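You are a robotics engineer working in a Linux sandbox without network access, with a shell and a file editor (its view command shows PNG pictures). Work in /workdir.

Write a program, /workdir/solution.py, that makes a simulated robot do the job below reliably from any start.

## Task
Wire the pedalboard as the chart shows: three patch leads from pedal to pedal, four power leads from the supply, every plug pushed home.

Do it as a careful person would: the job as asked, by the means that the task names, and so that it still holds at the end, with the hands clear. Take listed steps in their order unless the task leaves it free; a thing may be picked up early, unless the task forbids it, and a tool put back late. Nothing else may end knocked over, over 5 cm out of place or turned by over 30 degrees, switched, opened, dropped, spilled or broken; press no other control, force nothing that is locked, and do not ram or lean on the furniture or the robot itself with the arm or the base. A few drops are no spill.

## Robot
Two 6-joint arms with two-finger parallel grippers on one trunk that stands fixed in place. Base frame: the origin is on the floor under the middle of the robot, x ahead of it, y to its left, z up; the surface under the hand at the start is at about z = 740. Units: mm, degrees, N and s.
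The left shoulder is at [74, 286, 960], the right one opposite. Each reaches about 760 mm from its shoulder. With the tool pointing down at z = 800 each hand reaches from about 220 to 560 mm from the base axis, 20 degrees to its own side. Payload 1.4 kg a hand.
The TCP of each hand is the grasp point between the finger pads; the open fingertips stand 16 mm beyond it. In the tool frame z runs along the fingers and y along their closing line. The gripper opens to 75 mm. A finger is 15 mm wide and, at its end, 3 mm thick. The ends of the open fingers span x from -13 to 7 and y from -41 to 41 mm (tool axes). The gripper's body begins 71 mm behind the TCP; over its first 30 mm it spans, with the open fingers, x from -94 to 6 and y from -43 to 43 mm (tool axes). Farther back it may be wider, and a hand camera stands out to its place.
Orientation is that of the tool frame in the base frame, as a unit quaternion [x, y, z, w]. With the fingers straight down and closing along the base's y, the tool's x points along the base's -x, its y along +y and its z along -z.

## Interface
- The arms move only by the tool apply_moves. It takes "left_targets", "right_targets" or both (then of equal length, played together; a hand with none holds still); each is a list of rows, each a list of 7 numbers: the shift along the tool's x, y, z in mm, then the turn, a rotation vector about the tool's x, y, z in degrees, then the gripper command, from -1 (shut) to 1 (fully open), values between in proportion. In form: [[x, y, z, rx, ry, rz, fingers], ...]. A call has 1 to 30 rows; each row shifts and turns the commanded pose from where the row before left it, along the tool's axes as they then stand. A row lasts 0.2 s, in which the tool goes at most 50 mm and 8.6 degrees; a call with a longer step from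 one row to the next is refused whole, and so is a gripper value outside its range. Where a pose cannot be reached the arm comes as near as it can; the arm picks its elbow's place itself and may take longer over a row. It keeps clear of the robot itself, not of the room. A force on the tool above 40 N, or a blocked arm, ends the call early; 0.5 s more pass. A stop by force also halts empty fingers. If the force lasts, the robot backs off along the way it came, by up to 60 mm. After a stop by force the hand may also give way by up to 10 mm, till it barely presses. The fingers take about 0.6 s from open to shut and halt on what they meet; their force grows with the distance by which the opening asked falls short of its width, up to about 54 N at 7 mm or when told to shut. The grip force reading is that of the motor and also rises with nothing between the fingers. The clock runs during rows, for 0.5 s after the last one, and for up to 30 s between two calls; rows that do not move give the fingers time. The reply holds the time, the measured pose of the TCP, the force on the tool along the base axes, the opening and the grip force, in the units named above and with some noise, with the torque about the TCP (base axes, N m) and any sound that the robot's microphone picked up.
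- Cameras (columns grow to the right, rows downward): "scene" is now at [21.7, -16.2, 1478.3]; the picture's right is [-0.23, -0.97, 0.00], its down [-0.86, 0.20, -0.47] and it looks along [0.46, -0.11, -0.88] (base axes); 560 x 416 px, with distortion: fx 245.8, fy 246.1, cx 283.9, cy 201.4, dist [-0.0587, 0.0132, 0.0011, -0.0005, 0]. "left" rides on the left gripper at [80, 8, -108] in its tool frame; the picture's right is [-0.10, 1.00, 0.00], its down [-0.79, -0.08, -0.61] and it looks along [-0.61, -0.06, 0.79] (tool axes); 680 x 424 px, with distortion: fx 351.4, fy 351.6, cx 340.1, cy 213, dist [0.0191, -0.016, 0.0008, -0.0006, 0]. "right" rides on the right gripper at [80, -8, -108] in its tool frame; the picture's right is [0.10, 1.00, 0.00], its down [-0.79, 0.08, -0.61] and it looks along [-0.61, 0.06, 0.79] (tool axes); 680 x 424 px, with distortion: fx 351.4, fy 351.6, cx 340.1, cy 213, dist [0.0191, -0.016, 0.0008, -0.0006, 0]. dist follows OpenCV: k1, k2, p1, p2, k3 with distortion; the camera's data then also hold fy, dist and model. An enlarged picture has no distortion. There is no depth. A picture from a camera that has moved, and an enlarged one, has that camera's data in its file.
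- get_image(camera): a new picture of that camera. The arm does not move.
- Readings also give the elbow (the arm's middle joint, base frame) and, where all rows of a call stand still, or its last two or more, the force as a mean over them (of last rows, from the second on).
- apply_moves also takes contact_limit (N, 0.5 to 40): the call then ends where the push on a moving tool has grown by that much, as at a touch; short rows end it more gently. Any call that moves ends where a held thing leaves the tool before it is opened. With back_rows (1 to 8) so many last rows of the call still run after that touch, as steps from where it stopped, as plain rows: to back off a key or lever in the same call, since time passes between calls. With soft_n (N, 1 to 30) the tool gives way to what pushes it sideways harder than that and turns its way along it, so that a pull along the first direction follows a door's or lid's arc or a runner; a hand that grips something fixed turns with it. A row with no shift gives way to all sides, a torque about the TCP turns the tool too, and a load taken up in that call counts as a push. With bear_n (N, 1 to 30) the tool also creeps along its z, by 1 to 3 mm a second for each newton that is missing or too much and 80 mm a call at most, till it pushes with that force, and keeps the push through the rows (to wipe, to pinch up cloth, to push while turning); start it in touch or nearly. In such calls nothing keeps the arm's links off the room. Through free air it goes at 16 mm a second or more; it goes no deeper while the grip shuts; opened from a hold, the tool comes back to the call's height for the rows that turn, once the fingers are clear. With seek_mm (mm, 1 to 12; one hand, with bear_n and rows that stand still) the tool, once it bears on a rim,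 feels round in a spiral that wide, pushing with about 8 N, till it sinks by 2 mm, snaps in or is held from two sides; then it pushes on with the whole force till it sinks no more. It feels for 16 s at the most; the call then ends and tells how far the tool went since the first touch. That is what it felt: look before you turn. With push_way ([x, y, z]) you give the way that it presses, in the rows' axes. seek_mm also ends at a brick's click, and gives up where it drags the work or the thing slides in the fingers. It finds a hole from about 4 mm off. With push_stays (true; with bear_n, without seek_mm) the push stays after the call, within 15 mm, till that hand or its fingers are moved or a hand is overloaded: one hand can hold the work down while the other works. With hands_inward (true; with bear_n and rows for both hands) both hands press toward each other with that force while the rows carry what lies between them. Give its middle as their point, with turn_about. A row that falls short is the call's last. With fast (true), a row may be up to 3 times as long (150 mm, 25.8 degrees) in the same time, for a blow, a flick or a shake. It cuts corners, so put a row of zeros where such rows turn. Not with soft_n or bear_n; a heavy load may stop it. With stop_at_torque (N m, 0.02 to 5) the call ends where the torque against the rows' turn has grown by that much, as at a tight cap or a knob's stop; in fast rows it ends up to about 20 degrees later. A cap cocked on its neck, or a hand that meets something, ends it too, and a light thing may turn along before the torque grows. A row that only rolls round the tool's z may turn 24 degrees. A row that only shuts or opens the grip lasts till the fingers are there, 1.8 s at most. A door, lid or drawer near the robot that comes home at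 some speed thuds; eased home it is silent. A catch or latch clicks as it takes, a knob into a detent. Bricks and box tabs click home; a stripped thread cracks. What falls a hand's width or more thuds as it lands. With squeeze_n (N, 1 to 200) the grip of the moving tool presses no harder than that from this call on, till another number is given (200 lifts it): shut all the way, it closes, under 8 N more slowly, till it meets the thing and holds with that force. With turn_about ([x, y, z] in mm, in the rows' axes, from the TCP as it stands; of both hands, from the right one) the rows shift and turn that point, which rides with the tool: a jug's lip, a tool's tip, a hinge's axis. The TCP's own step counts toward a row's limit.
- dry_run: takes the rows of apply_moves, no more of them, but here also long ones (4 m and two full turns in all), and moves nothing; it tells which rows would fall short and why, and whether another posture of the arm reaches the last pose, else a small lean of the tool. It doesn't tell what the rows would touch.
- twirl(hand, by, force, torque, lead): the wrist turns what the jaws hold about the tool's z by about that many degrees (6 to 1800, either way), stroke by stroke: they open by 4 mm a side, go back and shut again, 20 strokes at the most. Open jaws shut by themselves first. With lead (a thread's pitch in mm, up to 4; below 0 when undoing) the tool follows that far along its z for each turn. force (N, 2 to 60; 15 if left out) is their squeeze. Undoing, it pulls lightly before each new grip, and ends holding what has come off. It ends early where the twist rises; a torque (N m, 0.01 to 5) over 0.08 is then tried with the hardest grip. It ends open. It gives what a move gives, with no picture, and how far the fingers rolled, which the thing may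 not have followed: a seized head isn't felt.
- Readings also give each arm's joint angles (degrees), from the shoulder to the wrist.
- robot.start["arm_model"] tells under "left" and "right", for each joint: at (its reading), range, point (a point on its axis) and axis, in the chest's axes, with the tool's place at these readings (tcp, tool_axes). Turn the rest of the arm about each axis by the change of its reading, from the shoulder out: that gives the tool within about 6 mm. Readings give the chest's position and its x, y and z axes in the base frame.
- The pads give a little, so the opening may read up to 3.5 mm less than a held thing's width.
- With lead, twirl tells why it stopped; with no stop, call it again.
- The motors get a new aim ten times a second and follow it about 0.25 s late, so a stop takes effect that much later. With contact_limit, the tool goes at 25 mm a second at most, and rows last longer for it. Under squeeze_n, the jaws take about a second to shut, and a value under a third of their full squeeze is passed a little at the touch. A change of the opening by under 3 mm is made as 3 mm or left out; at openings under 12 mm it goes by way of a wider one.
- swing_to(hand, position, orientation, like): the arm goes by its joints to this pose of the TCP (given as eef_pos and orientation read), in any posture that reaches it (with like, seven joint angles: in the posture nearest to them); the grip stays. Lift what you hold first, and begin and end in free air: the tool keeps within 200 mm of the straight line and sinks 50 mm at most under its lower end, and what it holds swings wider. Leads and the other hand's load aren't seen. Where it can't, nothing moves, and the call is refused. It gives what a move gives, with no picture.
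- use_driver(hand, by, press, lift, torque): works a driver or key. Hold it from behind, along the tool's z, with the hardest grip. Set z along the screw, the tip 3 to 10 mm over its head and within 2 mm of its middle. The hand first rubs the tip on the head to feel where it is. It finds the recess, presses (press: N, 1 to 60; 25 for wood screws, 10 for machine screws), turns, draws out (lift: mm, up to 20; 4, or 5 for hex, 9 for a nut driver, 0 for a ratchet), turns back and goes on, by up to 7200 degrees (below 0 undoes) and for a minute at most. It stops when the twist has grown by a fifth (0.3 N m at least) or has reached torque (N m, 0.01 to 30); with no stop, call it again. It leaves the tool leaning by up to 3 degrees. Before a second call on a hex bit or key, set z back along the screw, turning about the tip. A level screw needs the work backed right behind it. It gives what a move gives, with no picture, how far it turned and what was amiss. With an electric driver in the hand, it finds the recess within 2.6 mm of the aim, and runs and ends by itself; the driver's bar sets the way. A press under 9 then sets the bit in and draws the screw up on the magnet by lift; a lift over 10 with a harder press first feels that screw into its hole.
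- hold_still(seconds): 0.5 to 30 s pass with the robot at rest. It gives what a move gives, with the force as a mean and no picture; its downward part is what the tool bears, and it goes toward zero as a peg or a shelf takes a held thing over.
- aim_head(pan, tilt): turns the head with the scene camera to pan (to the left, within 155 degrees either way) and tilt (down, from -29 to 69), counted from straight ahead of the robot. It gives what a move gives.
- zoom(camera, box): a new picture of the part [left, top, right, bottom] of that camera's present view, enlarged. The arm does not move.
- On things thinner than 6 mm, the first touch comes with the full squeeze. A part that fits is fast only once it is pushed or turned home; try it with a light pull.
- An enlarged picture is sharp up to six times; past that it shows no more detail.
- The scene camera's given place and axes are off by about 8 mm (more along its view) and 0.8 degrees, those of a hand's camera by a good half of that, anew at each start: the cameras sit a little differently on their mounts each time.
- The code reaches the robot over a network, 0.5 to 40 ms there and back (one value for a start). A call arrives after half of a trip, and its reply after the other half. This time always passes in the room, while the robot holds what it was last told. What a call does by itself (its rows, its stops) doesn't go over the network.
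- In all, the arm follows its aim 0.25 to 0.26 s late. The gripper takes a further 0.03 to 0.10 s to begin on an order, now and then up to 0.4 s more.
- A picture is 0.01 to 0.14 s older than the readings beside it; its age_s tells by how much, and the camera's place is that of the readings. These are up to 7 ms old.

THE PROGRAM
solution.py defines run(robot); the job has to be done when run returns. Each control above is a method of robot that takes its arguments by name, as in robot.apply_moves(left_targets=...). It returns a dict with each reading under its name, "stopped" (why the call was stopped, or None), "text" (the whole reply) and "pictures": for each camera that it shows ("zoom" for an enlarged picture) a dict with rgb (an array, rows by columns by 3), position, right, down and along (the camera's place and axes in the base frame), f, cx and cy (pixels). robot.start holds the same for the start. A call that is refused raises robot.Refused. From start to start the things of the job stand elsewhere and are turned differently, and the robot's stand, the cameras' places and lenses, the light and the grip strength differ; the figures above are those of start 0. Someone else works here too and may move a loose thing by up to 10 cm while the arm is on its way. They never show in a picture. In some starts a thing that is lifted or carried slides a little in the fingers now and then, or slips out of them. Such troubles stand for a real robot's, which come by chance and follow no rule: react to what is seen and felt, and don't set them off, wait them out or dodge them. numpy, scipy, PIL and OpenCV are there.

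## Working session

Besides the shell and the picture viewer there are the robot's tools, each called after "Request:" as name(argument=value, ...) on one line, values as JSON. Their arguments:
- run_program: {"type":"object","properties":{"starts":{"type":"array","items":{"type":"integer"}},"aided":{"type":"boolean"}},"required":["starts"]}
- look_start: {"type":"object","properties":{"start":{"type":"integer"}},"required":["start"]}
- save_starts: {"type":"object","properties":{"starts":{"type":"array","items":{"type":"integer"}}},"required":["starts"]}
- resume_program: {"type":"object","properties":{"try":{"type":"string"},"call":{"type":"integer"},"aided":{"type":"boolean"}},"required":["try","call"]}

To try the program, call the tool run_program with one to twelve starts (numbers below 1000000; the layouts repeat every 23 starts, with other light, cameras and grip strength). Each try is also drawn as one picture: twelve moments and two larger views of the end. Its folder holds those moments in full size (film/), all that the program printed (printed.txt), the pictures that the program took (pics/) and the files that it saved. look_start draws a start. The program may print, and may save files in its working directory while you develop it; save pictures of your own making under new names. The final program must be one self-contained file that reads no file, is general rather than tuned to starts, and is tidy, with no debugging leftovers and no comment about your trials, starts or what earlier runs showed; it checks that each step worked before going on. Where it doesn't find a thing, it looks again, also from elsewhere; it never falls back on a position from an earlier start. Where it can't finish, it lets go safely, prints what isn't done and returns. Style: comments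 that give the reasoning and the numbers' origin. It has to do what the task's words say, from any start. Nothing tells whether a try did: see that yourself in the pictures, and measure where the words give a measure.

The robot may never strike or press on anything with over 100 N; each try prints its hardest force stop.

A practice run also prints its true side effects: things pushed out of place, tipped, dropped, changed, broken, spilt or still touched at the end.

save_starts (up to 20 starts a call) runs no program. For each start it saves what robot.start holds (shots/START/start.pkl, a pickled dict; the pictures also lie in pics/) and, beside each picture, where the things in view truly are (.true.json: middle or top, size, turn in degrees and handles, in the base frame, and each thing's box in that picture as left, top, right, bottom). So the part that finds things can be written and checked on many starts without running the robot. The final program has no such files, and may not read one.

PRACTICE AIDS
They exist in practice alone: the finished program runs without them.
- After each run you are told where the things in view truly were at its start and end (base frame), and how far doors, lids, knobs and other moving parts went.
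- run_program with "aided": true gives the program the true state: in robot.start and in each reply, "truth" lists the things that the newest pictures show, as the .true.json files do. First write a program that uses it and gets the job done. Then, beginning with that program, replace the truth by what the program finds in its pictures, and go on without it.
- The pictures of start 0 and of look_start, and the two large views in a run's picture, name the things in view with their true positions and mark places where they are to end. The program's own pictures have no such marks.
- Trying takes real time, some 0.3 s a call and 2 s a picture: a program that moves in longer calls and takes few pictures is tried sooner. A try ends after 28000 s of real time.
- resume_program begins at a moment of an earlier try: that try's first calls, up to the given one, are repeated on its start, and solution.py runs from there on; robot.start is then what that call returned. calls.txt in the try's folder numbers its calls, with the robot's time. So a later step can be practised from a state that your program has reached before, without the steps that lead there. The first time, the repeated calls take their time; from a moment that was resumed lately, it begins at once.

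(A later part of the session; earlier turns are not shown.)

```bash
cd /workdir/dev; cat p2.py
```

```text
# ---------------------------------------------------------------------------------------------
# An arm: where it truly is, and how to bring it somewhere.

class Arm:
    JOINTS = [0, 1, 3, 4, 5, 6]       # of the seven readings; the third joint is fixed
    # The joints give way like springs; these figures come from the readings under known loads.
    STIFFNESS = np.array([80, 80, 80, 10, 10, 10]) * RAD    # N m per degree, from aim to reading
    FLEX = np.array([0, 0, 0, .3, .7, 0])                   # degrees per N m that no reading shows
    FRICTION = np.array([.12, .25, .25, .3, .22, .15])      # degrees by which a joint stops short, at least
    PLAY = np.array([.12, .02, .01, .01, .04, .03])         # backlash, degrees either way
    # What differs from start to start, with its spread: the six joints' zeros, the camera's shift
    # and turn on its mount, the arm's shift and turn against the board, and the wrist's two flexes.
    SPREAD = np.r_[1, .8, .8, 2.5, 2.5, 3, [4.5] * 3, [.4] * 3, [12] * 3, .3, .4, 1.5, .15, .4]
    # The robot keeps these points of the hand (body, camera, fingers) ahead of or over the upper
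    # front edge of the plate that its arms stand on. Both are fitted to what dry_run refuses.
    BULK = np.r_[corners((-78, 6), (-40, 40), (-55, -90, -120)), corners((74,), (3, 13), (-101, -124)),
                 corners((-37, 6), (-33, 33), (-30,)), corners((0,), (-16, 16), (16,))]
    PLATE = np.array([184, 0, 870])

    def __init__(self, robot, board, name):
        self.robot, self.board, self.name = robot, board, name
        self.side = 1 if name == 'left' else -1
        model, chest = robot.start['arm_model'][name], np.array(robot.start['chest position'])
        self.zero, self.limits, points, axes = (np.array(model[key])[self.JOINTS] for key in ('at', 'range', 'point', 'axis'))
        self.points, self.axes = points + chest, axes / norm(axes)[:, None]
        self.tcp, self.tool = model['tcp'] + chest, rotm(rotv(np.array(model['tool_axes']).T))
        self.errors, self.doubt = np.zeros(20), np.diag(self.SPREAD ** 2)
        self.errors[18:] = .3, .9
        self.q, self.play = self.zero, np.zeros(6)
        self.read(robot.start)
        self.commanded, self.aim, self.width = self.reading, self.q, 75.
        self.snaps = 0

    def read(self, reply):
        self.reply = reply
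        self.reading = (np.array(reply[self.name + '_eef_pos'], float),
                        Rotation.from_quat(reply[self.name + '_orientation']).as_matrix())
        q = np.array(reply[self.name + '_joint angles'])[self.JOINTS]
        p, _, points, axes = self.chain(q)      # the joints read to 0.1 degrees only; the TCP's reading is finer
        slopes = np.cross(axes, p - points) * RAD
        q = q + slopes @ np.linalg.solve(slopes.T @ slopes + 5 * np.eye(3), self.reading[0] - p)
        self.q, self.play = q, np.clip(self.play - (q - self.q), -self.PLAY, self.PLAY)
        self.opening = reply[self.name + '_gripper_width']

    def chain(self, q):
        """As the robot reckons it, in the base frame: TCP, tool axes, the joints' points and axes."""
        turns = rotm(self.axes * ((q - self.zero) * RAD)[..., None])
        R, shift, points, axes = np.broadcast_to(np.eye(3), q.shape[:-1] + (3, 3)), 0, [], []
        for i in range(6):
            points.append(R @ self.points[i] + shift)
            axes.append(R @ self.axes[i])
            R = R @ turns[..., i, :, :]
            shift = points[-1] - R @ self.points[i]
        return R @ self.tcp + shift, R @ self.tool, np.stack(points, -2), np.stack(axes, -2)

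    def load(self, q):
        """The torque (N m) of the hand's 1.3 kg on the fourth and fifth joints."""
        _, R, points, axes = self.chain(q)
        centre = (.35 * points[..., 4, :] + .95 * points[..., 5, :] + 30 * R[..., 2]) / 1.3
        return (np.cross(centre[..., None, :] - points[..., 3:5, :], -1.3 * 9.81e-3 * EZ) * axes[..., 3:5, :]).sum(-1)

    def model(self, q):
        """The same as `chain`, but as it truly is, and in the board's frame."""
        true = q + self.errors[:6]
        true[..., 3:5] += self.load(q) * self.errors[18:]
        p, R, points, axes = self.chain(true)
        turn = self.board.turn.T @ rotm(self.errors[15:18] * RAD) @ self.board.axes.T
        shift = (self.errors[12:15] - self.board.shift) @ self.board.turn - turn @ self.board.origin
        return p @ turn.T + shift, turn @ R, points @ turn.T + shift, axes @ turn.T

    def pose(self, pushing=False):
        """Where the tool is."""
        flex = self.FLEX * self.STIFFNESS * (self.aim - self.q) if pushing else 0
        return self.model(self.q + self.play - flex)[:2]

    def solve(self, p, R, q=None):
        """Joint angles for tool poses, and their margins (-99: out of reach)."""
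        p = np.broadcast_to(p, np.broadcast_shapes(np.shape(p), R.shape[:-1]))
        if q is None:
            azimuth = bearing(p - self.model(self.q)[2][0])
            q = np.stack(np.broadcast_arrays(-self.side * azimuth, 30, 100, 40, 90,
                                             self.side * wrap(heading_of(R) - azimuth)), -1)
        q = np.array(np.broadcast_to(q, p.shape[:-1] + (6,)), float)
        for _ in range(16):
            at, Q, points, axes = self.model(q)
            error = np.concatenate([p - at, 200 * rotv(R @ back(Q))], -1)    # a turn counts at 200 mm
            if norm(error).max() < .03:
                break
            slopes = np.concatenate([np.cross(axes, at[..., None, :] - points), 200 * axes], -1)
            step = np.linalg.solve(slopes @ back(slopes) + 25 * np.eye(6), slopes @ error[..., None])[..., 0] / RAD
            q += step / np.maximum(np.abs(step).max(-1, keepdims=True) / 20, 1)
            q[..., 2] = np.maximum(q[..., 2], 5)      # the elbow stays bent the one way
        return q, np.where(norm(error) < .5, self.margin(q), -99)

    def margin(self, q):
        """Degrees left to the nearest joint's end; or, if fewer, half the mm left to the robot's plate."""
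        p, R = self.chain(q)[:2]
        room = (p[..., None, :] + self.BULK * [1, self.side, 1] @ back(R) - self.PLATE)[..., ::2].max(-1).min(-1)
        return np.minimum(np.minimum(q - self.limits[:, 0], self.limits[:, 1] - q).min(-1), room / 2)

    # Seeing. Each picture of the board corrects the errors, as in a Kalman filter.

    def picture(self, box=None):
        """A picture whose camera pose is the one given with it, in the tool's frame."""
        view = View(self.robot.zoom(camera=self.name, box=box) if box else self.robot.get_image(camera=self.name))
        R = self.chain(self.q)[1]
        return view.at((view.p - self.reading[0]) @ R, R.T @ view.R)

    def in_tool(self, picture, errors=None):
        errors = self.errors if errors is None else errors
        turn = rotm(errors[9:12] * RAD)
        return picture.at(turn @ picture.p + errors[6:9], turn @ picture.R)

    def in_room(self, picture):
        (p, R), view = self.pose(), self.in_tool(picture)
        return view.at(p + R @ view.p, R @ view.R)

    def zoom(self, X):
        """An enlarged picture round points of the tool's frame."""
        return self.picture(self.in_tool(self.wide).box(X))

    def slopes(self, view):
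        """How each of the errors shifts and turns the camera."""
        def turning(axes, pivots):
            return np.hstack([np.cross(axes, view.p - pivots), axes]) * RAD

        def shifting(axes):
            return np.hstack([axes, 0 * axes])

        p, R, points, axes = self.model(self.q)
        joints, first = turning(axes, points), self.board.turn
        return np.vstack([joints, shifting(R.T), turning(R.T, p), shifting(first),
                          turning(first, (self.errors[12:15] - self.board.shift) @ first),
                          joints[3:5] * self.load(self.q)[:, None]]).T

    def learn(self, misfit, noise):
        """One update of the filter. `misfit` gives measured minus expected, and the latter's slopes."""
        before = self.errors
        for _ in range(4):
            error, slopes = misfit()
            gain = self.doubt @ slopes.T @ np.linalg.inv(slopes @ self.doubt @ slopes.T + noise)
            self.errors = before + gain @ (error + slopes @ (self.errors - before))
        self.doubt = self.doubt - gain @ slopes @ self.doubt

    def look(self):
        """A whole picture, placed by the model; and placed by the board's marks (None if too few show)."""
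        self.wide = self.picture()
        view = self.in_room(self.wide)
        noise = np.diag(np.repeat([.35, .1 * RAD], 3) ** 2)       # what the model leaves unexplained
        doubt = np.diag(self.slopes(view) @ self.doubt @ self.slopes(view).T + noise)
        spread, turn = np.sqrt(doubt[:3].sum()), np.sqrt(doubt[3:].sum()) / RAD
        seen, marks, info = resect(view, spread, turn, (32, 10, 3) if turn > 1 else (8, 3))
        if marks < (10 if turn > 1 else 5):
            dbg.log('  no marks', self.name, marks)  #DBG
            return view, None

        def misfit():
            now = self.in_room(self.wide)
            return np.r_[seen.p - now.p, rotv(seen.R @ now.R.T)], self.slopes(now)

        noise = noise + np.linalg.inv(info + np.diag([.01] * 3 + [100] * 3))
        error, slopes = misfit()
        e0 = error  #DBG
        chi = error @ np.linalg.solve(slopes @ self.doubt @ slopes.T + noise, error)  #DBG
        if error @ np.linalg.solve(slopes @ self.doubt @ slopes.T + noise, error) < 100:    # else the board has moved
            self.learn(misfit, noise)
        dbg.log('  look', self.name, marks, e0[:3], e0[3:] / RAD, 'res', misfit()[0][:3], round(chi))  #DBG
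        return self.in_room(self.wide), seen

    def learn_fingertips(self, pictures):
        """The board shows where the camera is, the wide open fingers how it sits on the hand."""
        right = np.array([(-27, 37.5, -10), (-7, 37.5, 16), (5, 37.5, 16), (5, 40.3, 16), (4.9, 44.1, -8)])
        fingers = np.array([right, right[::-1] * [1, -1, 1]])

        def middles(errors):
            return self.in_tool(self.wide, errors).project(fingers).mean(1).ravel()

        def misfit():
            shifts = [find_finger(pictures, outline) for outline in self.in_tool(self.wide).project(fingers)]
            moved = np.array([middles(self.errors + .01 * e) for e in np.eye(20)])
            return np.ravel(shifts), (moved - middles(self.errors)).T / .01

        before = self.errors, self.doubt
        e0 = misfit()[0]  #DBG
        self.learn(misfit, .5 ** 2 * np.eye(4))
        dbg.log('  tips', self.name, e0, misfit()[0], before[0][6:12], self.errors[6:12])  #DBG
        if norm(misfit()[0]) < 1.5 and np.abs(self.errors[9:12]).max() < 1.5:
            return True
        self.errors, self.doubt = before      # no place of the camera explains both fingers
        return False

    # Moving. Moves are planned in joint angles, so the arm's aim is known at all times.

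    def rows(self, qs):
        rows, (p, R) = [], self.commanded
        for p1, R1 in zip(*self.chain(np.array(qs))[:2]):
            turn = rotv(R.T @ R1)
            n = int(max(norm(p1 - p) / 49, norm(turn) / RAD / 8.5)) + 1      # a row's limits
            rows += [[*(p1 - p) @ R @ rotm(turn * i / n) / n, *turn / n / RAD, self.width / 37.5 - 1] for i in range(n)]
            p, R = p1, R1
        return np.array(rows).tolist(), (p, R)

    def send(self, qs):
        rows, end = self.rows(qs)
        for i in range(0, len(rows), 30):
            self.read(self.robot.apply_moves(**{self.name + '_targets': rows[i:i + 30]}))
            dbg.reply(self.reply)  #DBG
            self.snaps += 'snap' in self.reply['text']
            if self.reply['stopped'] or 'out of reach' in self.reply['text']:
                why = self.reply['stopped'] or f'the {self.name} arm fell short'
                self.commanded, self.aim = self.reading, self.q
                if 'measured one' not in self.reply['text']:      # else the robot has done that itself
                    self.regain()
                raise Miss(why)
        self.commanded, self.aim = end, qs[-1]

    def regain(self):
        """Sets the commanded pose to where the hand is, after a move that ended elsewhere."""
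        here, q = self.reading, self.q
        try:
            self.read(self.robot.swing_to(hand=self.name, position=self.reply[self.name + '_eef_pos'],
                                          orientation=self.reply[self.name + '_orientation'],
                                          like=self.reply[self.name + '_joint angles']))
        except self.robot.Refused as why:
            print(f'{self.name} arm: {why}')
        self.commanded, self.aim = here, q

    def arc(self, q0, q1, step=40):
        """From one posture to another by the joints."""
        (p0, p1), _, _, _ = self.model(np.array([q0, q1]))
        n = int(max(1.15 * norm(p1 - p0) / step, np.abs(q1 - q0).max() / 6)) + 1
        return list(np.linspace(q0, q1, n + 1)[1:])

    def line(self, q0, p1, R1, step=25):
        """From a posture to a pose in a straight line; where that can't be, in an arch or by the joints."""
        q1, margin = self.solve(p1, R1)
        if margin < -1:
            raise Miss(f'out of the {self.name} arm\'s reach')
        p0, R0 = self.model(q0)[:2]
        turn = wrap(heading_of(R1) - heading_of(R0))
        turn += 360 * np.round((self.turn(q0, q1) - turn) / 360)
        rest = rotv(R0.T @ about(EZ, -turn) @ R1)
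        n = int(max(norm(p1 - p0) / step, (abs(turn) + norm(rest) / RAD) / 6)) + 1
        t = np.arange(1, n + 1)[:, None] / n
        for arch in (0, 20, 45):
            qs, margins = self.solve(p0 + t * (p1 - p0) + arch * np.sin(np.pi * t) * EZ,
                                     about(EZ, turn * t[:, 0]) @ R0 @ rotm(rest * t), q0 + t * (q1 - q0))
            if margins.min() >= min(0, self.margin(q0), margin) - .1:
                return list(qs)
        return self.arc(q0, q1, step)

    def turn(self, q0, q1):
        """About how far, and which way round, the hand turns between two postures."""
        return self.side * ((q1 - q0)[..., 5] - (q1 - q0)[..., 0])

    def route(self, *poses, swing=False):
        qs = self.arc(self.aim, self.solve(*poses[0])[0]) if swing else self.line(self.aim, *poses[0])
        for pose in poses[1:]:
            qs += self.line(qs[-1], *pose)
        return qs + qs[-1:]

    def go(self, *poses, swing=False):
        """Through these poses in free air; with `swing`, by the joints to the first."""
        self.send(self.route(*poses, swing=swing))
        if np.abs(self.aim - self.q).max() > 5:       # friction and a trailing lead explain 1 or 2
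            dbg.log('  short', self.aim - self.q, self.reply['text'][:300])  #DBG
            self.regain()
            raise Miss(f'the {self.name} arm did not get where it was sent')

    def nudge(self, p, R):
        """A short move that makes up for friction and backlash. A joint that goes on the same way
        will lag as it does now; one that turns back will lag on the other side."""
        short = self.solve(p, R, self.q)[0] - self.q - self.play
        way, lag = np.tanh(short / .1), self.aim - self.q
        slack = np.maximum(self.FRICTION - np.sign(short) * lag, 0) + self.PLAY + np.sign(short) * self.play
        aim = self.aim + short + way * slack
        self.send(self.arc(self.aim, aim, 10) + [aim])

    def settle(self, p, R, within, tries):
        """Brings the tool exactly to a pose close by. Gives what is left of the way."""
        for _ in range(tries):
            at, Q = self.pose()
            dbg.log('     settle', p - at, rotv(R @ Q.T) / RAD)  #DBG
            if norm(p - at) < within and norm(rotv(R @ Q.T)) < RAD:
                break
            self.nudge(p, R)
        return p - self.pose()[0]

    def pressing(self, p, R, point, force):
        """The aim with which the tool stands in this pose and presses on `point` with this force.
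        The wrist is so soft that a plain push of 12 N would tip the hand by 20 degrees; so each
        joint is aimed beyond its place by just what its share of the force needs."""
        q = self.solve(p, R, self.q)[0]
        points, axes = self.model(q)[2:]
        return q + np.cross(axes, point - points) @ force / 1000 * (1 / self.STIFFNESS + self.FLEX)

    def grip(self, width):
        self.width = width
        self.send([self.aim] * 3)
```

```bash
cd /workdir/dev; cat p3.py
```

```text
# ---------------------------------------------------------------------------------------------
# Choosing what to do next. Costs are rough marks for risk: 0 is a plain case, 10 a poor one.

NEVER = 1000.
CARRY = 45.         # the TCP's height while it carries: the plug passes 25 mm over those in their sockets
HOVER = 45.         # from this high over a grasp the hand camera sees the whole plug past the fingers
STAGE = -72.        # the TCP's x where a plug comes down before its socket
# Ways to take a plug, each as (skew, lean, tilt): turned against it (the closing fingers set it
# straight), leaning away from the board or, below 0, from the robot's plate, and more upright,
# which lifts the camera over that plate.
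STYLES = np.array([(skew, 0, tilt) for skew in (0, -8, 8, -16, 16) for tilt in (30, 20)]
                  + [(0, lean, tilt) for lean in (-25, -15, 15, 25) for tilt in (30, 20)]
                  + [(0, 0, 0), (0, 0, -20), (0, -20, 0), (0, 0, 45)], float)

Grasp = namedtuple('Grasp', 'arm skew lean tilt lift')        # skew is near 180 to take a plug backwards
Step = namedtuple('Step', 'cost lead plug grasp socket way')    # to a socket by a way, or laid down at its end


def opening_for(kind, skew):
    """5.5 mm to spare on each side, and more where the pads stand slantwise."""
    return kind.width + 11 + 15 * np.abs(np.sin(skew * RAD))


def grip_pose(kind, middle, heading, skew=0., lean=0., tilt=30., lift=0.):
    """The tool's pose that takes a plug. The fingers' lowest corner, 16.5 mm under the TCP, goes down
    to 0.7 mm over the plug's underside. Tilted by 30 degrees the pads' middle is 6.5 mm ahead of
    the TCP; at 20 degrees the fingers overhang more and have to stay farther from the pedal."""
    turned = heading + skew
    roll = -lean * np.sign(np.sin(turned * RAD))
    pads = middle + towards(heading) * (kind.body / 2 - kind.grip)
    ahead, height = np.interp(tilt, (-20, 20, 30, 45), (0, 8, 6.5, 9)), 17.2 - kind.width / 2 - ramp(tilt, 30, 45) + lift
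    dip = (opening_for(kind, skew) / 2 - 2) * np.abs(np.sin(lean * RAD))      # a leaning hand's lower finger
    over = apply(about(EZ, turned) @ about(EX, roll), np.multiply.outer(height, EZ) - np.multiply.outer(ahead, EX))
    return pads + over + np.multiply.outer(dip, EZ), posture(turned, tilt, roll)


def hand_outline(opening):
    """Points on the outside of the fingers, the gripper's body and the camera, in the tool's frame.
    A finger is a blade that grows forward (-x) and thicker from its tip."""
    points = [corners(np.linspace(front, 5.5, 2 + int((5.5 - front) / 12)), (-opening / 2 - thick, opening / 2 + thick), (z,))
              for z, front, thick in ((16, -6, 3), (8, -13, 5), (0, -20, 6.5), (-10, -30, 8), (-20, -41, 12),
                                      (-30, -51, 16), (-42, -70, 21), (-52, -75, 25))]
    points += [corners((-75, -35, 6), (-43, 0, 43), (-60, -85)), corners((65, 95), (-24, 24), (-103, -130))]
    return np.concatenate(points)


def socket_costs(arm, socket):
    """The cost of putting a plug into this socket, for each of the STYLES that it may be held in.
    A nearly straight elbow can't push well, and a push needs room in the wrist's range. Beyond
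    the middle of the board an arm leaves the other one no way to hold the board."""
    kind, costs = TAKES[socket], np.full(len(STYLES), NEVER)
    for tilt in (30., 20.) if kind is PATCH else (30.,):      # a power plug is too short for 20 degrees
        home, R = grip_pose(kind, np.array([-kind.body / 2, SOCKETS[socket], 0]), 0., tilt=tilt)
        q, margin = arm.solve(np.array([(STAGE, SOCKETS[socket], CARRY), home - (kind.pin + 9) * EX, home + 6 * EX]), R)
        if margin.min() > 2:
            costs[STYLES[:, 2] == tilt] = 8 * ramp(q[2, 2], 50, 10) + 2 * ramp(margin.min(), 12, 2)
    return costs + (arm.side * SOCKETS[socket] < -80) * (2 if kind is PATCH else .5)


class Planner:
    """Weighs the possible steps on the table as one look shows it."""

    def __init__(self, arms, plan, leads, seated, misses):
        self.arms, self.plan, self.leads, self.seated, self.misses = arms, plan, leads, seated, misses
        self.cables = ramp(np.max(list(plan.masks.values()), 0), .45, .8)
        self.bodies = cv2.morphologyEx(self.cables, cv2.MORPH_OPEN, cv2.getStructuringElement(cv2.MORPH_ELLIPSE, (8, 8)))
        for lead in leads:        # bare metal has the table's grey, so the pins are drawn in
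            kind = KIND[lead.colour]
            for plug in lead.plugs:
                pin = plug.middle + np.outer([kind.body / 2 + 4, kind.body / 2 + kind.pin - 2], towards(plug.heading))
                cv2.line(self.bodies, *(tuple(map(int, end)) for end in (pin[:, :2] - plan.low)[:, ::-1]), .6, 5)
        self.reach = {(arm, socket): socket_costs(arm, socket) for arm in arms for socket in TAKES if socket not in seated}

    @staticmethod
    def hits_board(p, R, opening, seated):
        """Whether the hand comes within 3 mm of the board's plate, pedals, knobs or plugs in their sockets."""
        x, y, z = np.moveaxis(p[..., None, :] + hand_outline(opening) @ back(R), -1, 0)
        hit = ((x > -11) & (np.abs(y) < 318) & (z < -15)) | ((np.abs(y) < 296) & (((x > -3) & (z < 25)) | ((x > 24) & (z < 43))))
        for socket in seated:
            kind = TAKES[socket]
            hit |= (x > -kind.body - kind.relief - 8) & (np.abs(y - SOCKETS[socket]) < 11) & (z < 10)
        return hit.any(-1)

    def clutter(self, kind, middle, heading):
        """How much of where the two fingers come down is taken by cables, and by plugs."""
        spots = corners(np.linspace(-11, 11, 8) + kind.body / 2 - kind.grip, np.linspace(2.5, 9.5, 4) + kind.width / 2, (0,))
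        X = middle[..., None, None, :] + np.array([spots, spots * [1, -1, 1]]) @ back(about(EZ, heading))[..., None, :, :]
        return [self.plan.read(image, X).mean(-1).max(-1) for image in (self.cables, self.bodies)]

    def grasp_costs(self, arm, kind, middle, heading, backwards=False, seated=None):
        """For plugs that lie so, the cost of each of the STYLES, and the arm's posture in it."""
        middle = middle * [1, 1, 0] + (TABLE + kind.width / 2) * EZ
        p, R = grip_pose(kind, middle[:, None], heading[:, None], *(STYLES + [180 * backwards, 0, 0]).T)
        q, margin = arm.solve(p, R)
        margin = np.minimum.reduce([margin] + [arm.solve(p + (z - p[..., 2:]) * EZ, R, q)[1] for z in (10, CARRY)])
        blocked = (margin < 1.5) | self.hits_board(p, R, kind.width + 12, self.seated if seated is None else seated)
        cables, bodies = self.clutter(kind, middle, heading)
        cost = ((6 * cables + 25 * bodies)[:, None] + np.abs(STYLES - STYLES[0]) @ [.12, .12, .04]
                + ramp(margin, 10, 0) + ramp(q[..., 2], 30, 5))
        return np.where(blocked, NEVER, cost), q

    def grasps(self, lead, plug, sockets=(None,), backwards=False):
        """Each arm's best way to take this plug for each of these sockets: (cost, grasp, socket, posture)."""
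        kind, found = KIND[lead.colour], []
        # A patch plug is tall enough to be taken above a cable beside it.
        lift = 2.5 if kind is PATCH and self.clutter(kind, plug.middle, plug.heading)[0] > .08 else 0.
        for arm in self.arms:
            (costs,), (q,) = self.grasp_costs(arm, kind, plug.middle[None], np.array([plug.heading]), backwards)
            # Something lies over a plug that shows badly; and what has failed may fail again.
            costs += 15 * max(.95 - plug.score, 0) + sum(4 if who is arm else 2 for who, where in self.misses
                                                         if norm(where - plug.middle) < 12)
            for socket in sockets:
                total = costs + self.reach.get((arm, socket), 0)
                i = total.argmin()
                if total[i] < NEVER:
                    found.append((total[i], Grasp(arm, *STYLES[i] + [180 * backwards, 0, 0], lift), socket, q[i]))
        return found

    def finishing_costs(self, colour, first, middle, heading):
        """The cost of bringing a lead's last plug, lying so, to its socket. It has to turn in from
        the side of that socket, or the cable would cross itself in a tight loop."""
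        second, costs = partner(first), np.full(len(middle), NEVER)
        for arm in self.arms:
            if self.reach[arm, second].min() < NEVER:
                cost = self.grasp_costs(arm, KIND[colour], middle, heading, seated=[*self.seated, first])[0]
                costs = np.minimum(costs, (cost + self.reach[arm, second]).min(1))
        return costs + np.where(onward(first) * wrap(heading) < -20, NEVER, 0)

    @staticmethod
    def trailing(colour, plug, ways, socket):
        """Where the other plug comes to lie when the hand takes these ways to the socket: it is
        drawn along as by a string, and at the end the cable's stiffness swings it out. That of the
        short leads leaves it within 24 degrees of the socket's axis, and turned by 38 at most."""
        kind, length = KIND[colour], CABLE[colour]
        place = np.tile(root(kind, plug) * [1, 1, 0], (len(ways), 1))
        heading = np.full(len(ways), plug.heading)
        anchor = np.array([-kind.body - kind.relief, SOCKETS[socket], 0])
        hands = [(hand * [1, 1, 0] - 10 * EX, 70) for i in range(ways.shape[1] - 1) for hand in np.linspace(ways[:, i], ways[:, i + 1], 20)]
        hands += [(hand, 36) for hand in np.linspace(hands[-1][0], anchor, 10)]
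        for hand, height in hands:
            drawn = np.maximum(norm(place - hand) - .97 * np.sqrt(length ** 2 - height ** 2), 0)
            way = bearing(place - hand)
            place = place - towards(way) * drawn[:, None]
            heading = heading + wrap(way - heading) * (1 - np.exp(-drawn / 25))
        limp = ramp(length, 150, 300)
        off = wrap(bearing(place - anchor) - 180)
        held = np.clip(off, -24 - 56 * limp, 24 + 56 * limp)
        place = anchor + towards(180 + held) * norm(place - anchor)[:, None]
        slack = ramp(norm(place - anchor) / length, .85, .55) * limp
        heading = 180 + np.clip(wrap(heading - 180), -38 - 100 * limp, 38 + 100 * limp)
        return place + towards(heading) * (kind.body / 2 + kind.relief - 2), heading, slack

    def starts(self, lead):
        """Steps that put a first plug of this loose lead in, weighed with the second to follow."""
        steps = []
        sockets = [socket for line in CHART if line.colour == lead.colour and not set(line) & set(self.seated) for socket in line[1:]]
        for plug in lead.plugs:
            other = next((p for p in lead.plugs if p is not plug), None)
            for cost, grasp, socket, _ in self.grasps(lead, plug, sockets):
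                s = onward(socket)
                start, end = np.array([min(plug.middle[0], STAGE), plug.middle[1], CARRY]), np.array([STAGE, SOCKETS[socket], CARRY])
                # Straight there; or along the board, so that the rest trails towards the second
                # socket; or first away from the board, which draws the rest into the open.
                ways = np.array([[start, (2 * start + end) / 3, (start + 2 * end) / 3, end]]
                                + [[start, end + s * ahead * EY, end - s * beyond * EY, end]
                                   for ahead, beyond in ((0, 70), (110, 0), (110, 60), (190, 70))]
                                + [[start, end - s * beyond * EY - 110 * EX, end - s * beyond * EY, end] for beyond in (0, 90)])
                headings = wrap(plug.heading + grasp.skew) * np.array([1, .7, .4, 0])
                poses = posture(headings, grasp.tilt, -grasp.lean * np.sign(headings[0]) * np.array([1, .5, 0, 0]))
                total = cost + norm(np.diff(ways, axis=1)).sum(1) / 150 + np.where(grasp.arm.solve(ways, poses)[1].min(1) < 1, NEVER, 0)
                if other is None:
                    total += 10
                else:
                    middle, heading, slack = self.trailing(lead.colour, other, ways, socket)
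                    # It may lie 15 degrees off the forecast; at the worst it has to be laid anew.
                    then = [self.finishing_costs(lead.colour, socket, middle, heading + off) for off in (-15, 15)]
                    total += np.minimum(then, 6).mean(0) + 3 * slack + 10 * self.plan.read(self.plan.off_table, middle)
                i = total.argmin()
                steps.append(Step(total[i], lead, plug, grasp, socket, list(zip(ways[i], poses))))
                if other is not None: dbg.forecast[id(steps[-1].way)] = i, middle[i], heading[i]  #DBG
        return steps

    def finishes(self, lead):
        """Steps that put the last plug of this lead in."""
        return [Step(cost, lead, plug, grasp, socket, [(np.array([STAGE, SOCKETS[socket], CARRY]), posture(0., grasp.tilt))])
                for plug in lead.plugs if onward(lead.socket) * plug.heading > -20
                for cost, grasp, socket, _ in self.grasps(lead, plug, [partner(lead.socket)])]

    def shifts(self, lead, plug, seated=None):
        """Steps that only lay this plug where it can be taken better."""
        kind = KIND[lead.colour]
        if lead.socket:       # on the curve that the cable takes by itself towards the second socket
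            s = onward(lead.socket)
            off, share, bend = corners(np.arange(20, 71, 10), (.75, .85, .93), (10, 25, 40)).T
            heading = s * (180 - off - bend)
            middle = ((-kind.body - kind.relief) * EX + SOCKETS[lead.socket] * EY
                      + towards(s * (180 - off)) * (share * CABLE[lead.colour])[:, None] + towards(heading) * (kind.body / 2 + kind.relief))
            then = self.finishing_costs(lead.colour, lead.socket, middle, heading)
            # The stiff cable of a short lead pushes a plug back that is laid far to the side.
            then += 4 * ramp(CABLE[lead.colour], 300, 150) * (ramp(off + bend, 60, 100) + ramp(share, .9, .7))
            turn = heading % 360 - plug.heading % 360
        else:
            x, dy, turn = corners(np.arange(-200, -60, 25), np.arange(-90, 91, 30), (-40, 0, 40)).T
            middle, heading = np.c_[x, np.clip(plug.middle[1] + dy, -300, 300), 0 * x], plug.heading + turn
            then = np.min([self.grasp_costs(arm, kind, middle, heading, seated=seated)[0].min(1) for arm in self.arms], 0)
            then += np.abs(turn) / 40
        middle[:, 2] = TABLE + kind.width / 2
        cables, bodies = (self.plan.read(cv2.blur(image, (21, 21)), middle) for image in (self.cables, self.bodies))
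        then += 10 * cables + 20 * bodies + norm((middle - plug.middle)[:, :2]) / 150 + 20 * self.plan.read(self.plan.off_table, middle)
        steps = []
        for cost, grasp, _, q0 in self.grasps(lead, plug) + self.grasps(lead, plug, backwards=True):
            start = np.r_[plug.middle[:2], middle[0, 2]]
            p, R = grip_pose(kind, start, plug.heading, *grasp[1:])
            p, R = middle + about(EZ, turn) @ (p - start), about(EZ, turn) @ R
            q, margin = grasp.arm.solve(p, R)
            margin = np.minimum(margin, grasp.arm.solve(p + (CARRY - p[:, 2:]) * EZ, R, q)[1])
            blocked = (margin < 2) | (np.abs(grasp.arm.turn(q0, q) - turn) > 90) | self.hits_board(p, R, kind.width + 12, self.seated)
            total = cost + 5 + then + np.where(blocked, NEVER, 0)
            i = total.argmin()
            steps.append(Step(total[i], lead, plug, grasp, None, [(p[i], R[i])]))
        return steps

    def steps(self):
        """All steps that may come next, the best first."""
        def best():
            return min([step.cost for step in steps], default=NEVER)

        patches = [socket for socket, kind in TAKES.items() if kind is PATCH]
        due = POWER if set(patches) <= set(self.seated) else PATCH
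        begun = [lead for lead in self.leads if lead.socket]
        loose = [lead for lead in self.leads if not lead.socket]
        steps = []
        if not self.seated:       # a power plug close under the patch sockets must come out first
            for lead in loose:
                for plug in lead.plugs if KIND[lead.colour] is POWER else ():
                    cost = min(self.grasp_costs(arm, POWER, plug.middle[None], np.array([plug.heading + turn]), seated=patches)[0].min()
                               for arm in self.arms for turn in (0, 180))
                    if cost == NEVER:
                        steps += [step._replace(cost=step.cost - 50) for step in self.shifts(lead, plug, patches)]
        for lead in begun:
            steps += self.finishes(lead)
            if best() > 5:
                steps += [step for plug in lead.plugs for step in self.shifts(lead, plug)]
        if best() > 15:       # two leads half in at once would be in each other's way, so that costs more
            steps += [step._replace(cost=step.cost + 10 * len(begun)) for lead in loose if KIND[lead.colour] is due
                      for step in self.starts(lead)]
        if best() > 15:       # move a plug that is due, or one that crowds it
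            wanted = [plug for lead in self.leads if KIND[lead.colour] is due for plug in lead.plugs]
            steps += [step._replace(cost=step.cost + 10) for lead in loose for plug in lead.plugs
                      if any(norm(plug.middle - other.middle) < 40 for other in wanted) for step in self.shifts(lead, plug)]
        return sorted((step for step in steps if step.cost < NEVER / 2), key=lambda step: step.cost)


def partner(socket):
    line, = (line for line in CHART if socket in line)
    return line.left if socket == line.right else line.right


def onward(socket):
    """1 if this socket's partner is to the left of it, else -1."""
    return np.sign(SOCKETS[partner(socket)] - SOCKETS[socket])
```

```bash
cd /workdir/dev; cat p4.py
```

```text
# ---------------------------------------------------------------------------------------------
# Doing it.

class Board:
    """The board's frame: where it stood in the base frame when first seen, and how it has slid since."""

    def __init__(self):
        self.origin, self.axes = np.zeros(3), np.eye(3)
        self.shift, self.turn = np.zeros(3), np.eye(3)

    def from_base(self, p, R):
        return ((p - self.origin) @ self.axes - self.shift) @ self.turn, self.turn.T @ self.axes.T @ R


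Hold = namedtuple('Hold', 'kind middle axes')       # a held plug, in the tool's frame


def body_corners(kind, middle, axes, spare):
    l, w = kind.body / 2 + spare, kind.width / 2 + spare / 2
    return middle + corners((-l, l), (-w, w), (-w, w)) @ axes.T


class Job:
    def __init__(self, robot):
        self.robot, self.board = robot, Board()
        self.arms = [Arm(robot, self.board, name) for name in ('left', 'right')]
        self.seated = {}      # socket: how far its plug still stands out; 0 is home
        self.misses = []      # (arm, place) of the plugs with which a step failed
        self.head = None      # the scene camera's whole view, in the board's frame

    # Getting to know the board and the arms.

    def park(self, arm):
        """Beside the shoulder, out of the scene camera's view of the table."""
        arm.go(self.board.from_base(np.array([170., 480 * arm.side, 1000]), posture(30. * arm.side)), swing=True)

    def scene(self, X):
        return View(self.robot.zoom(camera='scene', box=self.head.box(X))).at(self.head.p, self.head.R)

    def locate_board(self):
        for pan, tilt in ((0, 62), (0, 55), (15, 60), (-15, 60)):
            self.robot.aim_head(pan=pan, tilt=tilt)
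            given = View(self.robot.get_image(camera='scene'))
            origin, axes, share = find_board(given)
            self.head = given.at((given.p - origin) @ axes, axes.T @ given.R)
            seen, marks, _ = resect(self.scene(corners((-10, 130), (-300, 300), (TABLE, 30))), 8, 1, (32, 10, 3))
            dbg.log('board', share, marks)  #DBG
            if marks >= 12:
                self.head = given.at(seen.p, seen.R)
                axes = given.R @ seen.R.T
                self.board.origin = np.r_[(given.p - axes @ seen.p)[:2], SOCKET_HEIGHT]
                self.board.axes = about(EZ, bearing(axes[:, 0]))
                return
        raise Miss('the pedalboard was not found')

    def calibrate(self, arm):
        """Looks at the board with the wrist turned different ways, which tells the errors apart."""
        pictures, good = [], 0
        for x, y, z, heading, tilt in ((-40, 140, 150, 0, 10), (-120, 200, 70, -55, 25), (-50, 120, 50, 0, 25),
                                       (-170, 120, 30, 0, 3), (-130, 60, 70, 55, 25), (-150, 140, 60, 0, 35), (-90, 220, 110, -25, 20),
                                       (-90, 40, 110, 25, 20), (-100, 140, 80, 0, 30)):
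            pose = np.array([x, y * arm.side, z], float), posture(heading * arm.side, tilt)
            if arm.solve(*pose)[1] < 8:
                continue
            arm.go(pose, swing=True)
            good += arm.look()[1] is not None
            pictures.append(arm.wide)
            if good >= 4 and len(pictures) >= 5 and arm.learn_fingertips(pictures):
                break
        self.park(arm)
        if good < 2:
            raise Miss(f'the {arm.name} hand camera did not see the board')

    def follow_board(self, shift, turn):
        turn = about(EZ, turn)
        self.board.shift, self.board.turn = self.board.shift + self.board.turn @ shift, self.board.turn @ turn
        self.head = self.head.at((self.head.p - shift) @ turn, turn.T @ self.head.R)

    def watch(self):
        """Two enlarged halves of the table from the head. If the board has moved, its frame follows."""
        for _ in range(3):
            views = [self.scene(corners((-310, 16), ys, (TABLE, TOP))) for ys in ((-420, 12), (-12, 420))]
            slid = board_shift(views, 8)
            dbg.log('slid', slid)  #DBG
            if slid is None:      # it has been moved far: back to the paint
                given = View(self.robot.get_image(camera='scene'))
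                origin, axes, _ = find_board(given)
                origin, axes = (origin - given.p) @ given.R @ self.head.R.T + self.head.p, self.head.R @ given.R.T @ axes
                self.follow_board(origin * [1, 1, 0], bearing(axes[:, 0]))
                continue
            if norm(slid[0]) + 4 * abs(slid[1]) > 1:       # 1 degree is 4 mm at the outer sockets
                self.follow_board(*slid)
            return [view.at(self.head.p, self.head.R) for view in views]
        raise Miss('the pedalboard is out of sight')

    def survey(self):
        """The table as it is now: its plan, and the leads that still have a loose end."""
        views = self.watch()
        plan = Plan(views, np.array([-320, -430]), np.array([20, 430]))
        leads = []
        for colour, kind in KIND.items():
            lines = [line for line in CHART if line.colour == colour and not set(line[1:]) <= set(self.seated)]
            if not lines:
                continue
            in_sockets = [self.head.drop(np.array([-kind.body / 2, SOCKETS[socket], 0]), plan.HEIGHT) for socket in self.seated]
            plugs = [plug for plug in plan.plugs(colour) if all(norm(plug.middle - place) > 12 for place in in_sockets)]
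            found = []
            for socket in (socket for line in lines for socket in line[1:] if socket in self.seated):
                start = self.head.drop(np.array([2 - kind.body - kind.relief, SOCKETS[socket], 0]), plan.HEIGHT)
                steps = plan.follow(colour, start, 180., CABLE[colour] + 45)
                found += [(*plan.join(steps, colour, plug), socket, [plug]) for plug in plugs]
            for i, plug in enumerate(plugs[:-1]):
                steps = plan.follow(colour, root(kind, plug), plug.heading + 180, CABLE[colour] + 45)
                found += [(*plan.join(steps, colour, other), None, [plug, other]) for other in plugs[i + 1:]]
            # A lead with one end hidden is still a lead, but only for want of a whole one.
            found += [(40 + 30 * (1.2 - plug.score), np.zeros((0, 3)), None, [plug]) for plug in plugs if plug.score > .9]
            taken, loose = [], sum(not set(line) & set(self.seated) for line in lines)
            for cost, course, socket, ends in sorted(found, key=lambda lead: lead[0]):
                if cost < 50 and (socket or loose) and not any(end is other for end in [*ends, socket] if end for other in taken):
                    leads.append(Lead(colour, ends, socket, course))
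                    dbg.log(' lead', colour, socket, round(cost), [(p.middle[:2].round(), round(p.heading), round(p.score, 2)) for p in ends])  #DBG
                    taken += [*ends, socket]
                    loose -= socket is None
        dbg.survey(self, plan, leads, views)  #DBG
        return plan, leads

    # Taking a plug and laying it down.

    def measure(self, arm, kind, middle, axes, spread, turn):
        """The edge fit of a plug that lies or sits near this pose; also the camera's view."""
        p, R = arm.pose()
        view = arm.in_room(arm.zoom((body_corners(kind, middle, axes, 7) - p) @ R))
        return *fit_plug(view, kind, middle, axes, spread, turn), view

    def take(self, colour, plug, grasp):
        arm, kind = grasp.arm, KIND[colour]
        lying = TABLE + kind.width / 2
        p, R = grip_pose(kind, np.r_[plug.middle[:2], lying], plug.heading, *grasp[1:])
        arm.width = opening_for(kind, grasp.skew)
        arm.go((np.r_[p[:2], 70], R), (p + HOVER * EZ, R), swing=True)
        view = arm.look()[0]
        plan = Plan([view], plug.middle - 60, plug.middle + 60)
        near = [other for other in plan.plugs(colour)
                if norm(other.middle - plug.middle) < 25 and abs(wrap(other.heading - plug.heading)) < 25]
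        dbg.hover(plan, plug, near)  #DBG
        if not near:
            raise Miss('it no longer lies where it was seen')
        # In this slanting view a plug's outline seems 4 mm farther off than its body is.
        guess = min((other.middle - 4 * towards(heading_of(R)) for other in near), key=lambda at: norm(at - plug.middle))
        middle, axes, strength, view = self.measure(arm, kind, view.drop(guess, lying), about(EZ, plug.heading), (3, 1.5, 5), (12, 5, 5))
        dbg.log('  hover', (middle - plug.middle) @ about(EZ, plug.heading), (middle - guess) @ about(EZ, plug.heading), 'z', middle[2] - lying, rotv(about(EZ, -plug.heading) @ axes) / RAD, strength)  #DBG
        if 0 < middle[2] - lying < 2.5:     # it lies on the table: better to touch that than to grip too high
            middle = view.drop(middle, lying)
        return self.close_on(arm, kind, middle, axes, grasp)

    def close_on(self, arm, kind, middle, axes, grasp):
        heading = bearing(axes[:, 0])
        p, R = grip_pose(kind, middle, heading, *grasp[1:])
        q, margin = arm.solve(p, R, arm.q)
        if margin < 1:        # the last joint is at its limit: stay a little more askew
            R = about(EZ, -arm.side * np.sign(q[5]) * (1 - max(margin, -8))) @ R
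        arm.send(arm.line(arm.aim, p + 19 * EZ, R))
        arm.settle(p + 14 * EZ, R, 2, 3)
        left = arm.settle(p, R, 1.5, 2)
        dbg.log('  down', left @ about(EZ, heading), arm.reply[arm.name + '_force'])  #DBG
        if left[2] < -4.5:
            raise Miss('a finger came down on something')
        arm.grip(0)
        dbg.log('  grip', arm.opening, (arm.pose()[0] - p) @ about(EZ, heading))  #DBG
        if not kind.width - 2.5 < arm.opening < kind.width + 1:       # the pads give about 1 mm
            raise Miss(f'the fingers closed at {arm.opening:.1f} mm, not on the plug alone')
        p, R = arm.pose()
        along = axes[:, 0] @ R * [1, 0, 1]
        along /= norm(along)
        across = EY * -np.sign(along[0])
        return Hold(kind, (middle - p) @ R * [1, 0, 1], np.array([along, across, np.cross(along, across)]).T)

    def check_hold(self, arm, hold):
        """Measures the plug between the fingers; their flat pads leave it free only in their plane."""
        if arm.opening < hold.kind.width - 2.5:
            raise Miss('the plug has slipped out')
        view = arm.in_tool(arm.zoom(body_corners(*hold, 7)))
        middle, axes, strength = fit_plug(view, *hold, (2, .7, 2), (1.5, 4, .7))
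        dbg.log('  hold', (middle - hold.middle) @ hold.axes, rotv(hold.axes.T @ axes) / RAD, strength, 'at', middle @ posture(0.).T, arm.opening)  #DBG
        return Hold(hold.kind, middle, axes)

    def let_go(self, arm, kind):
        arm.grip(kind.width + 9)
        p, R = arm.pose()
        arm.go((p + 20 * EZ, R), (np.r_[p[:2], CARRY + 10], R))

    def lay(self, arm, kind, p, R):
        """Sets the held plug down with the tool in this pose."""
        arm.go((np.r_[p[:2], CARRY], R), (p + 10 * EZ, R))
        arm.settle(p + EZ, R, 2, 1)
        self.let_go(arm, kind)

    # Putting a plug in.

    @staticmethod
    def aligned(hold):
        """The pin's tip in the tool's frame, and the tool's axes that point the pin into the board."""
        along = posture(0.) @ hold.axes[:, 0]
        return hold.middle + hold.axes[:, 0] * (hold.kind.body / 2 + hold.kind.pin), rotm(np.cross(along, EX)) @ posture(0.)

    def sight(self, arm, socket):
        """Where the arm has to reckon this socket's mouth, by what its own camera shows."""
        mouth = SOCKETS[socket] * EY
        for again in (False, True):
            view, seen = arm.look()
            if seen:
                target = view.p + view.R @ seen.R.T @ (mouth - seen.p)
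                dbg.log('  target', target - mouth)  #DBG
                if again or norm(target - mouth) < 3:
                    return target
            if not again:
                self.watch()
        raise Miss(f'the hand camera does not see {socket}')

    def insert(self, arm, hold, socket):
        """From above the socket, with a plug in the hand, until it is in."""
        # The mouth guides a pin from 2 mm off. The height is the least sure, so after a miss that
        # is varied first.
        for i, (dy, dz) in enumerate(((0, 0), (0, 0), (0, -1.6), (0, 1.6), (1.6, 0), (-1.6, 0), (0, -3.2), (0, 3.2))):
            if i in (0, 1, 4):
                mouth = self.sight(arm, socket)
            hold = self.check_hold(arm, hold)
            tip, R = self.aligned(hold)
            target = mouth + (0, dy, dz)
            if i == 0:
                arm.go((target + (-16, 0, 18) - R @ tip, R), (target - 9 * EX - R @ tip, R))
            arm.settle(target - 5.5 * EX - R @ tip, R, 1.5, 3)
            for depth in (-4, -2.5, -1):      # small steps, in which no joint has to turn back
                arm.nudge(target + depth * EX - R @ tip, R)
                dbg.log('     step', depth, arm.pose()[0] + arm.pose()[1] @ tip - target)  #DBG
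            dbg.mark(self, arm, hold, target, socket)  #DBG
            if self.push(arm, hold, target, socket):
                return
            arm.go((target - 8 * EX - R @ tip, R))
        raise Miss(f'the pin did not find {socket}')

    def hold_board(self, arm, socket):
        """Presses on the supply's bare top with 25 N, at least 150 mm from the other hand, and as
        upright as the arm's reach allows."""
        point = np.array([25, np.clip(SOCKETS[socket] + 190 * arm.side, -45, 45), TOP])
        R = posture(bearing(point - arm.model(arm.q)[2][0]), np.arange(10., 60, 5))
        p = point - R @ [5, 0, 16]
        q, margin = arm.solve(p + 60 * EZ, R)
        i = np.argmax((margin > 8) & (q[:, 2] > 35))
        arm.width = 0
        arm.go((p[i] + 60 * EZ, R[i]), (p[i] + 8 * EZ, R[i]), swing=True)
        arm.send([arm.pressing(p[i], R[i], point, force * np.array([-.25, 0, -1])) for force in (0, 0, 5, 10, 15, 20, 25)])
        dbg.log('  holding', 10 + 5 * i, arm.pose(True)[0] - p[i], arm.reply[arm.name + '_force'])  #DBG

    def push(self, arm, hold, mouth, socket):
        """Pushes the plug in, harder and harder, until it snaps home. False if it misses the hole.

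        The push is level, since any side force jams the pin. Each push eases off again, for the
        robot takes a lasting one for a blocked arm."""
        kind, (tip, R) = hold.kind, self.aligned(hold)
        lag, snaps = arm.aim - arm.q, arm.snaps

        def press(ahead, *forces):
            try:
                arm.send([lag + arm.pressing(mouth + (depth + ahead) * EX - R @ tip, R, mouth, force * EX) for force in forces])
            except Miss:      # the robot has stopped the push, which leaves the plug where it is
                pass
            p, Q = arm.pose(pushing=True)
            dbg.log('    F', max(forces), p + Q @ tip - mouth, rotv(Q @ R.T) / RAD, arm.reply[arm.name + '_force'])  #DBG
            return (p + Q @ tip - mouth)[0]

        # The board slides by turning about its far end, 280 mm from its middle: from 16 N on at the
        # outer patch sockets. At 13.5 N there the other hand comes to hold it. At the supply it has
        # no room, but there the board takes the most.
        y = SOCKETS[socket]
        limit = 28 if abs(y) < 80 else 13.5 * (280 + SOCKETS['DRIVE OUT']) / (280 + abs(y))
        helper, = (other for other in self.arms if other is not arm)
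        p, Q = arm.pose()
        depth, force, helped = (p + Q @ tip - mouth)[0], 1.5, False
        entered = 2 + kind.pin / 5        # a pin that stops short of this stands on the rim
        for _ in range(40):
            before, depth = depth, press(5, *([force] * 2 if force < 6 else [force - 4, *[force] * 4, force - 5, 3]))
            if arm.snaps > snaps:
                depth = press(3, *[.6 * force] * 3, 3)
                break
            if depth > kind.pin + 5 or (force >= 7 and before + 1 > depth < entered):
                break     # the board has slid, or the plug in the fingers; or it has missed
            if depth > before + (1 if force == limit else 2.5):
                continue
            if force == limit:
                if helped or arm.side * y < 80:       # the other arm can't cross this one
                    break
                helped, limit = True, 33
                try:
                    self.hold_board(helper, socket)
                except Miss as why:
                    print(f'holding the board: {why}')
                    break
            force = min(force + 3, limit)
        press(0, 1.5, 0, 0)
        dbg.log('  pushed', socket, arm.snaps > snaps, force, depth)  #DBG
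        if arm.snaps > snaps or depth >= entered:
            self.seated[socket] = 0 if arm.snaps > snaps else max(kind.pin - depth, 3)
        if helped:
            self.withdraw(helper)
        return socket in self.seated

    def gap(self, arm, socket):
        """How far the plug in this socket stands out. Its body sinks 1 mm into the socket's rim."""
        kind, expected = TAKES[socket], self.seated[socket]
        home = np.array([1 - kind.body / 2, SOCKETS[socket], 0])
        middle, axes, strength, view = self.measure(arm, kind, home - expected * EX, np.eye(3), (2.5, .7, 2.5), (10, 2, 1.5))
        dbg.log('  seat', socket, middle - home, view.drop(middle, 0) - home, rotv(axes) / RAD, strength)  #DBG
        return (home - view.drop(middle, 0))[0]

    def push_home(self, arm, socket):
        """Takes hold of a plug that stands out of its socket, and pushes it home."""
        kind = TAKES[socket]
        grasp = Grasp(arm, 0., 0., STYLES[socket_costs(arm, socket).argmin(), 2], 0.)
        p, R = grip_pose(kind, np.array([-kind.body / 2 - self.seated[socket], SOCKETS[socket], 0]), 0., *grasp[1:])
        arm.width = opening_for(kind, 0)
        arm.go((np.r_[p[:2], 70], R), (p + HOVER * EZ, R), swing=True)
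        mouth = self.sight(arm, socket)
        gap = np.clip(self.gap(arm, socket), 0, kind.pin)
        try:
            hold = self.close_on(arm, kind, mouth - (kind.body / 2 + gap) * EX, np.eye(3), grasp)
        except Miss:
            if arm.opening < 3:       # the plug has fallen out
                del self.seated[socket]
            raise
        p, R = arm.pose()
        self.push(arm, hold, (p + R @ self.aligned(hold)[0]) * [0, 1, 1] + mouth * EX, socket)
        self.let_go(arm, kind)
        if self.seated[socket] and gap < 1:       # it looks home and goes no farther
            self.seated[socket] = 0

    def inspect(self):
        """Looks at all plugs from close by, and notes those that no longer are home."""
        for arm in self.arms:
            arm.width = 75
            for y in (208 * arm.side, 76 * arm.side):
                arm.go((np.array([-45, y, 65]), posture(0.)), swing=True)
                bare = find_marks(arm.look()[0], 3)[0]
                for socket in [socket for socket in self.seated if abs(SOCKETS[socket] - y) < 62]:
                    if (norm(bare - SOCKETS[socket] * EY) < 1).any():       # the socket's ring shows
                        self.seated[socket] = 3
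                    elif (gap := self.gap(arm, socket)) > 2.5:
                        self.seated[socket] = gap
            self.park(arm)

    # The whole job.

    def perform(self, step):
        arm = step.grasp.arm
        hold = self.take(step.lead.colour, step.plug, step.grasp)
        p, R = arm.pose()
        if step.socket is None:
            arm.go((np.r_[p[:2], CARRY], R))
            self.lay(arm, hold.kind, *step.way[0])
            return
        arm.go((p + 25 * EZ, R))
        hold = self.check_hold(arm, hold)
        arm.go((np.r_[p[:2], CARRY], R), *step.way)
        self.insert(arm, hold, step.socket)
        self.let_go(arm, hold.kind)

    def withdraw(self, arm):
        p, R = arm.pose()
        arm.send(arm.arc(arm.aim, arm.solve(np.r_[p[:2], max(p[2] + 10, 80)], R, arm.q)[0]))
        self.park(arm)

    def put_down(self, arm):
        """Lays a held plug down close by, for its stiff cable would push other leads off the table
        if it were drawn back."""
        p, R = arm.pose()
        places = [(np.array([min(p[0], x), p[1], TABLE + 18]), about(EZ, turn) @ R)
                  for turn in (0, 30, -30, 60, -60) for x in (STAGE, STAGE - 40)]
        for place, Q in places:
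            if arm.solve(place, Q, arm.q)[1] > 1 and not Planner.hits_board(place, Q, 22, self.seated):
                arm.go((np.r_[place[0], p[1:]], R))
                return self.lay(arm, PATCH, place, Q)

    def recover(self, arm, in_socket=False):
        """After a miss: frees the hand, and clears the table of both arms."""
        for attempt in range(3):
            try:
                if arm.width == 0 and arm.opening > 3 and arm.pose()[0][2] > TABLE + 28 and not in_socket and attempt == 0:
                    self.put_down(arm)
                arm.grip(max(arm.width, 22))
                for each in self.arms:
                    if each.pose()[0][2] < 150:
                        self.withdraw(each)
                return
            except Miss as why:
                print(f'{arm.name} arm: {why}')
        raise Miss(f'the {arm.name} arm is stuck')

    def wire(self):
        for arm in self.arms:
            self.park(arm)
        self.locate_board()
        for arm in self.arms:
            self.calibrate(arm)
        self.work()

    def work(self):
        pushes, inspected = [], False
        for _ in range(60):
            dbg.checkpoint(self)  #DBG
            socket = next((socket for socket, gap in self.seated.items() if gap and pushes.count(socket) < 3), None)
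            if socket:
                pushes.append(socket)
                arm = min(self.arms, key=lambda arm: socket_costs(arm, socket).min() - np.sign(arm.side * SOCKETS[socket]) * 5)
                try:
                    self.watch()
                    self.push_home(arm, socket)
                    self.park(arm)
                except Miss as why:
                    print(f'{socket}: {why}')
                    dbg.log('MISS', why)  #DBG
                    self.recover(arm, True)
            elif len(self.seated) < len(TAKES):
                plan, leads = self.survey()
                steps = Planner(self.arms, plan, leads, self.seated, self.misses).steps()
                if not steps:
                    raise Miss('no loose plug can be taken')
                step, arm, inspected = steps[0], steps[0].grasp.arm, False
                dbg.step(self, steps)  #DBG
                try:
                    self.perform(step)
                    self.park(arm)
                except Miss as why:
                    print(f'{step.lead.colour} plug: {why}')
                    dbg.log('MISS', why)  #DBG
                    self.misses.append((arm, step.plug.middle))
                    self.recover(arm, step.socket in self.seated)
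            elif not inspected:
                self.inspect()
                inspected = True
            else:
                return


def run(robot):
    job = Job(robot)
    job = dbg.begin(job)  #DBG
    try:
        job.wire()
    except Miss as why:
        print(f'Stopped: {why}')
    open_sockets = [socket for line in CHART for socket in line[1:] if job.seated.get(socket) != 0]
    print('Not done: ' + ', '.join(open_sockets) if open_sockets else 'All seven leads are in.')
    dbg.end(job)  #DBG
```

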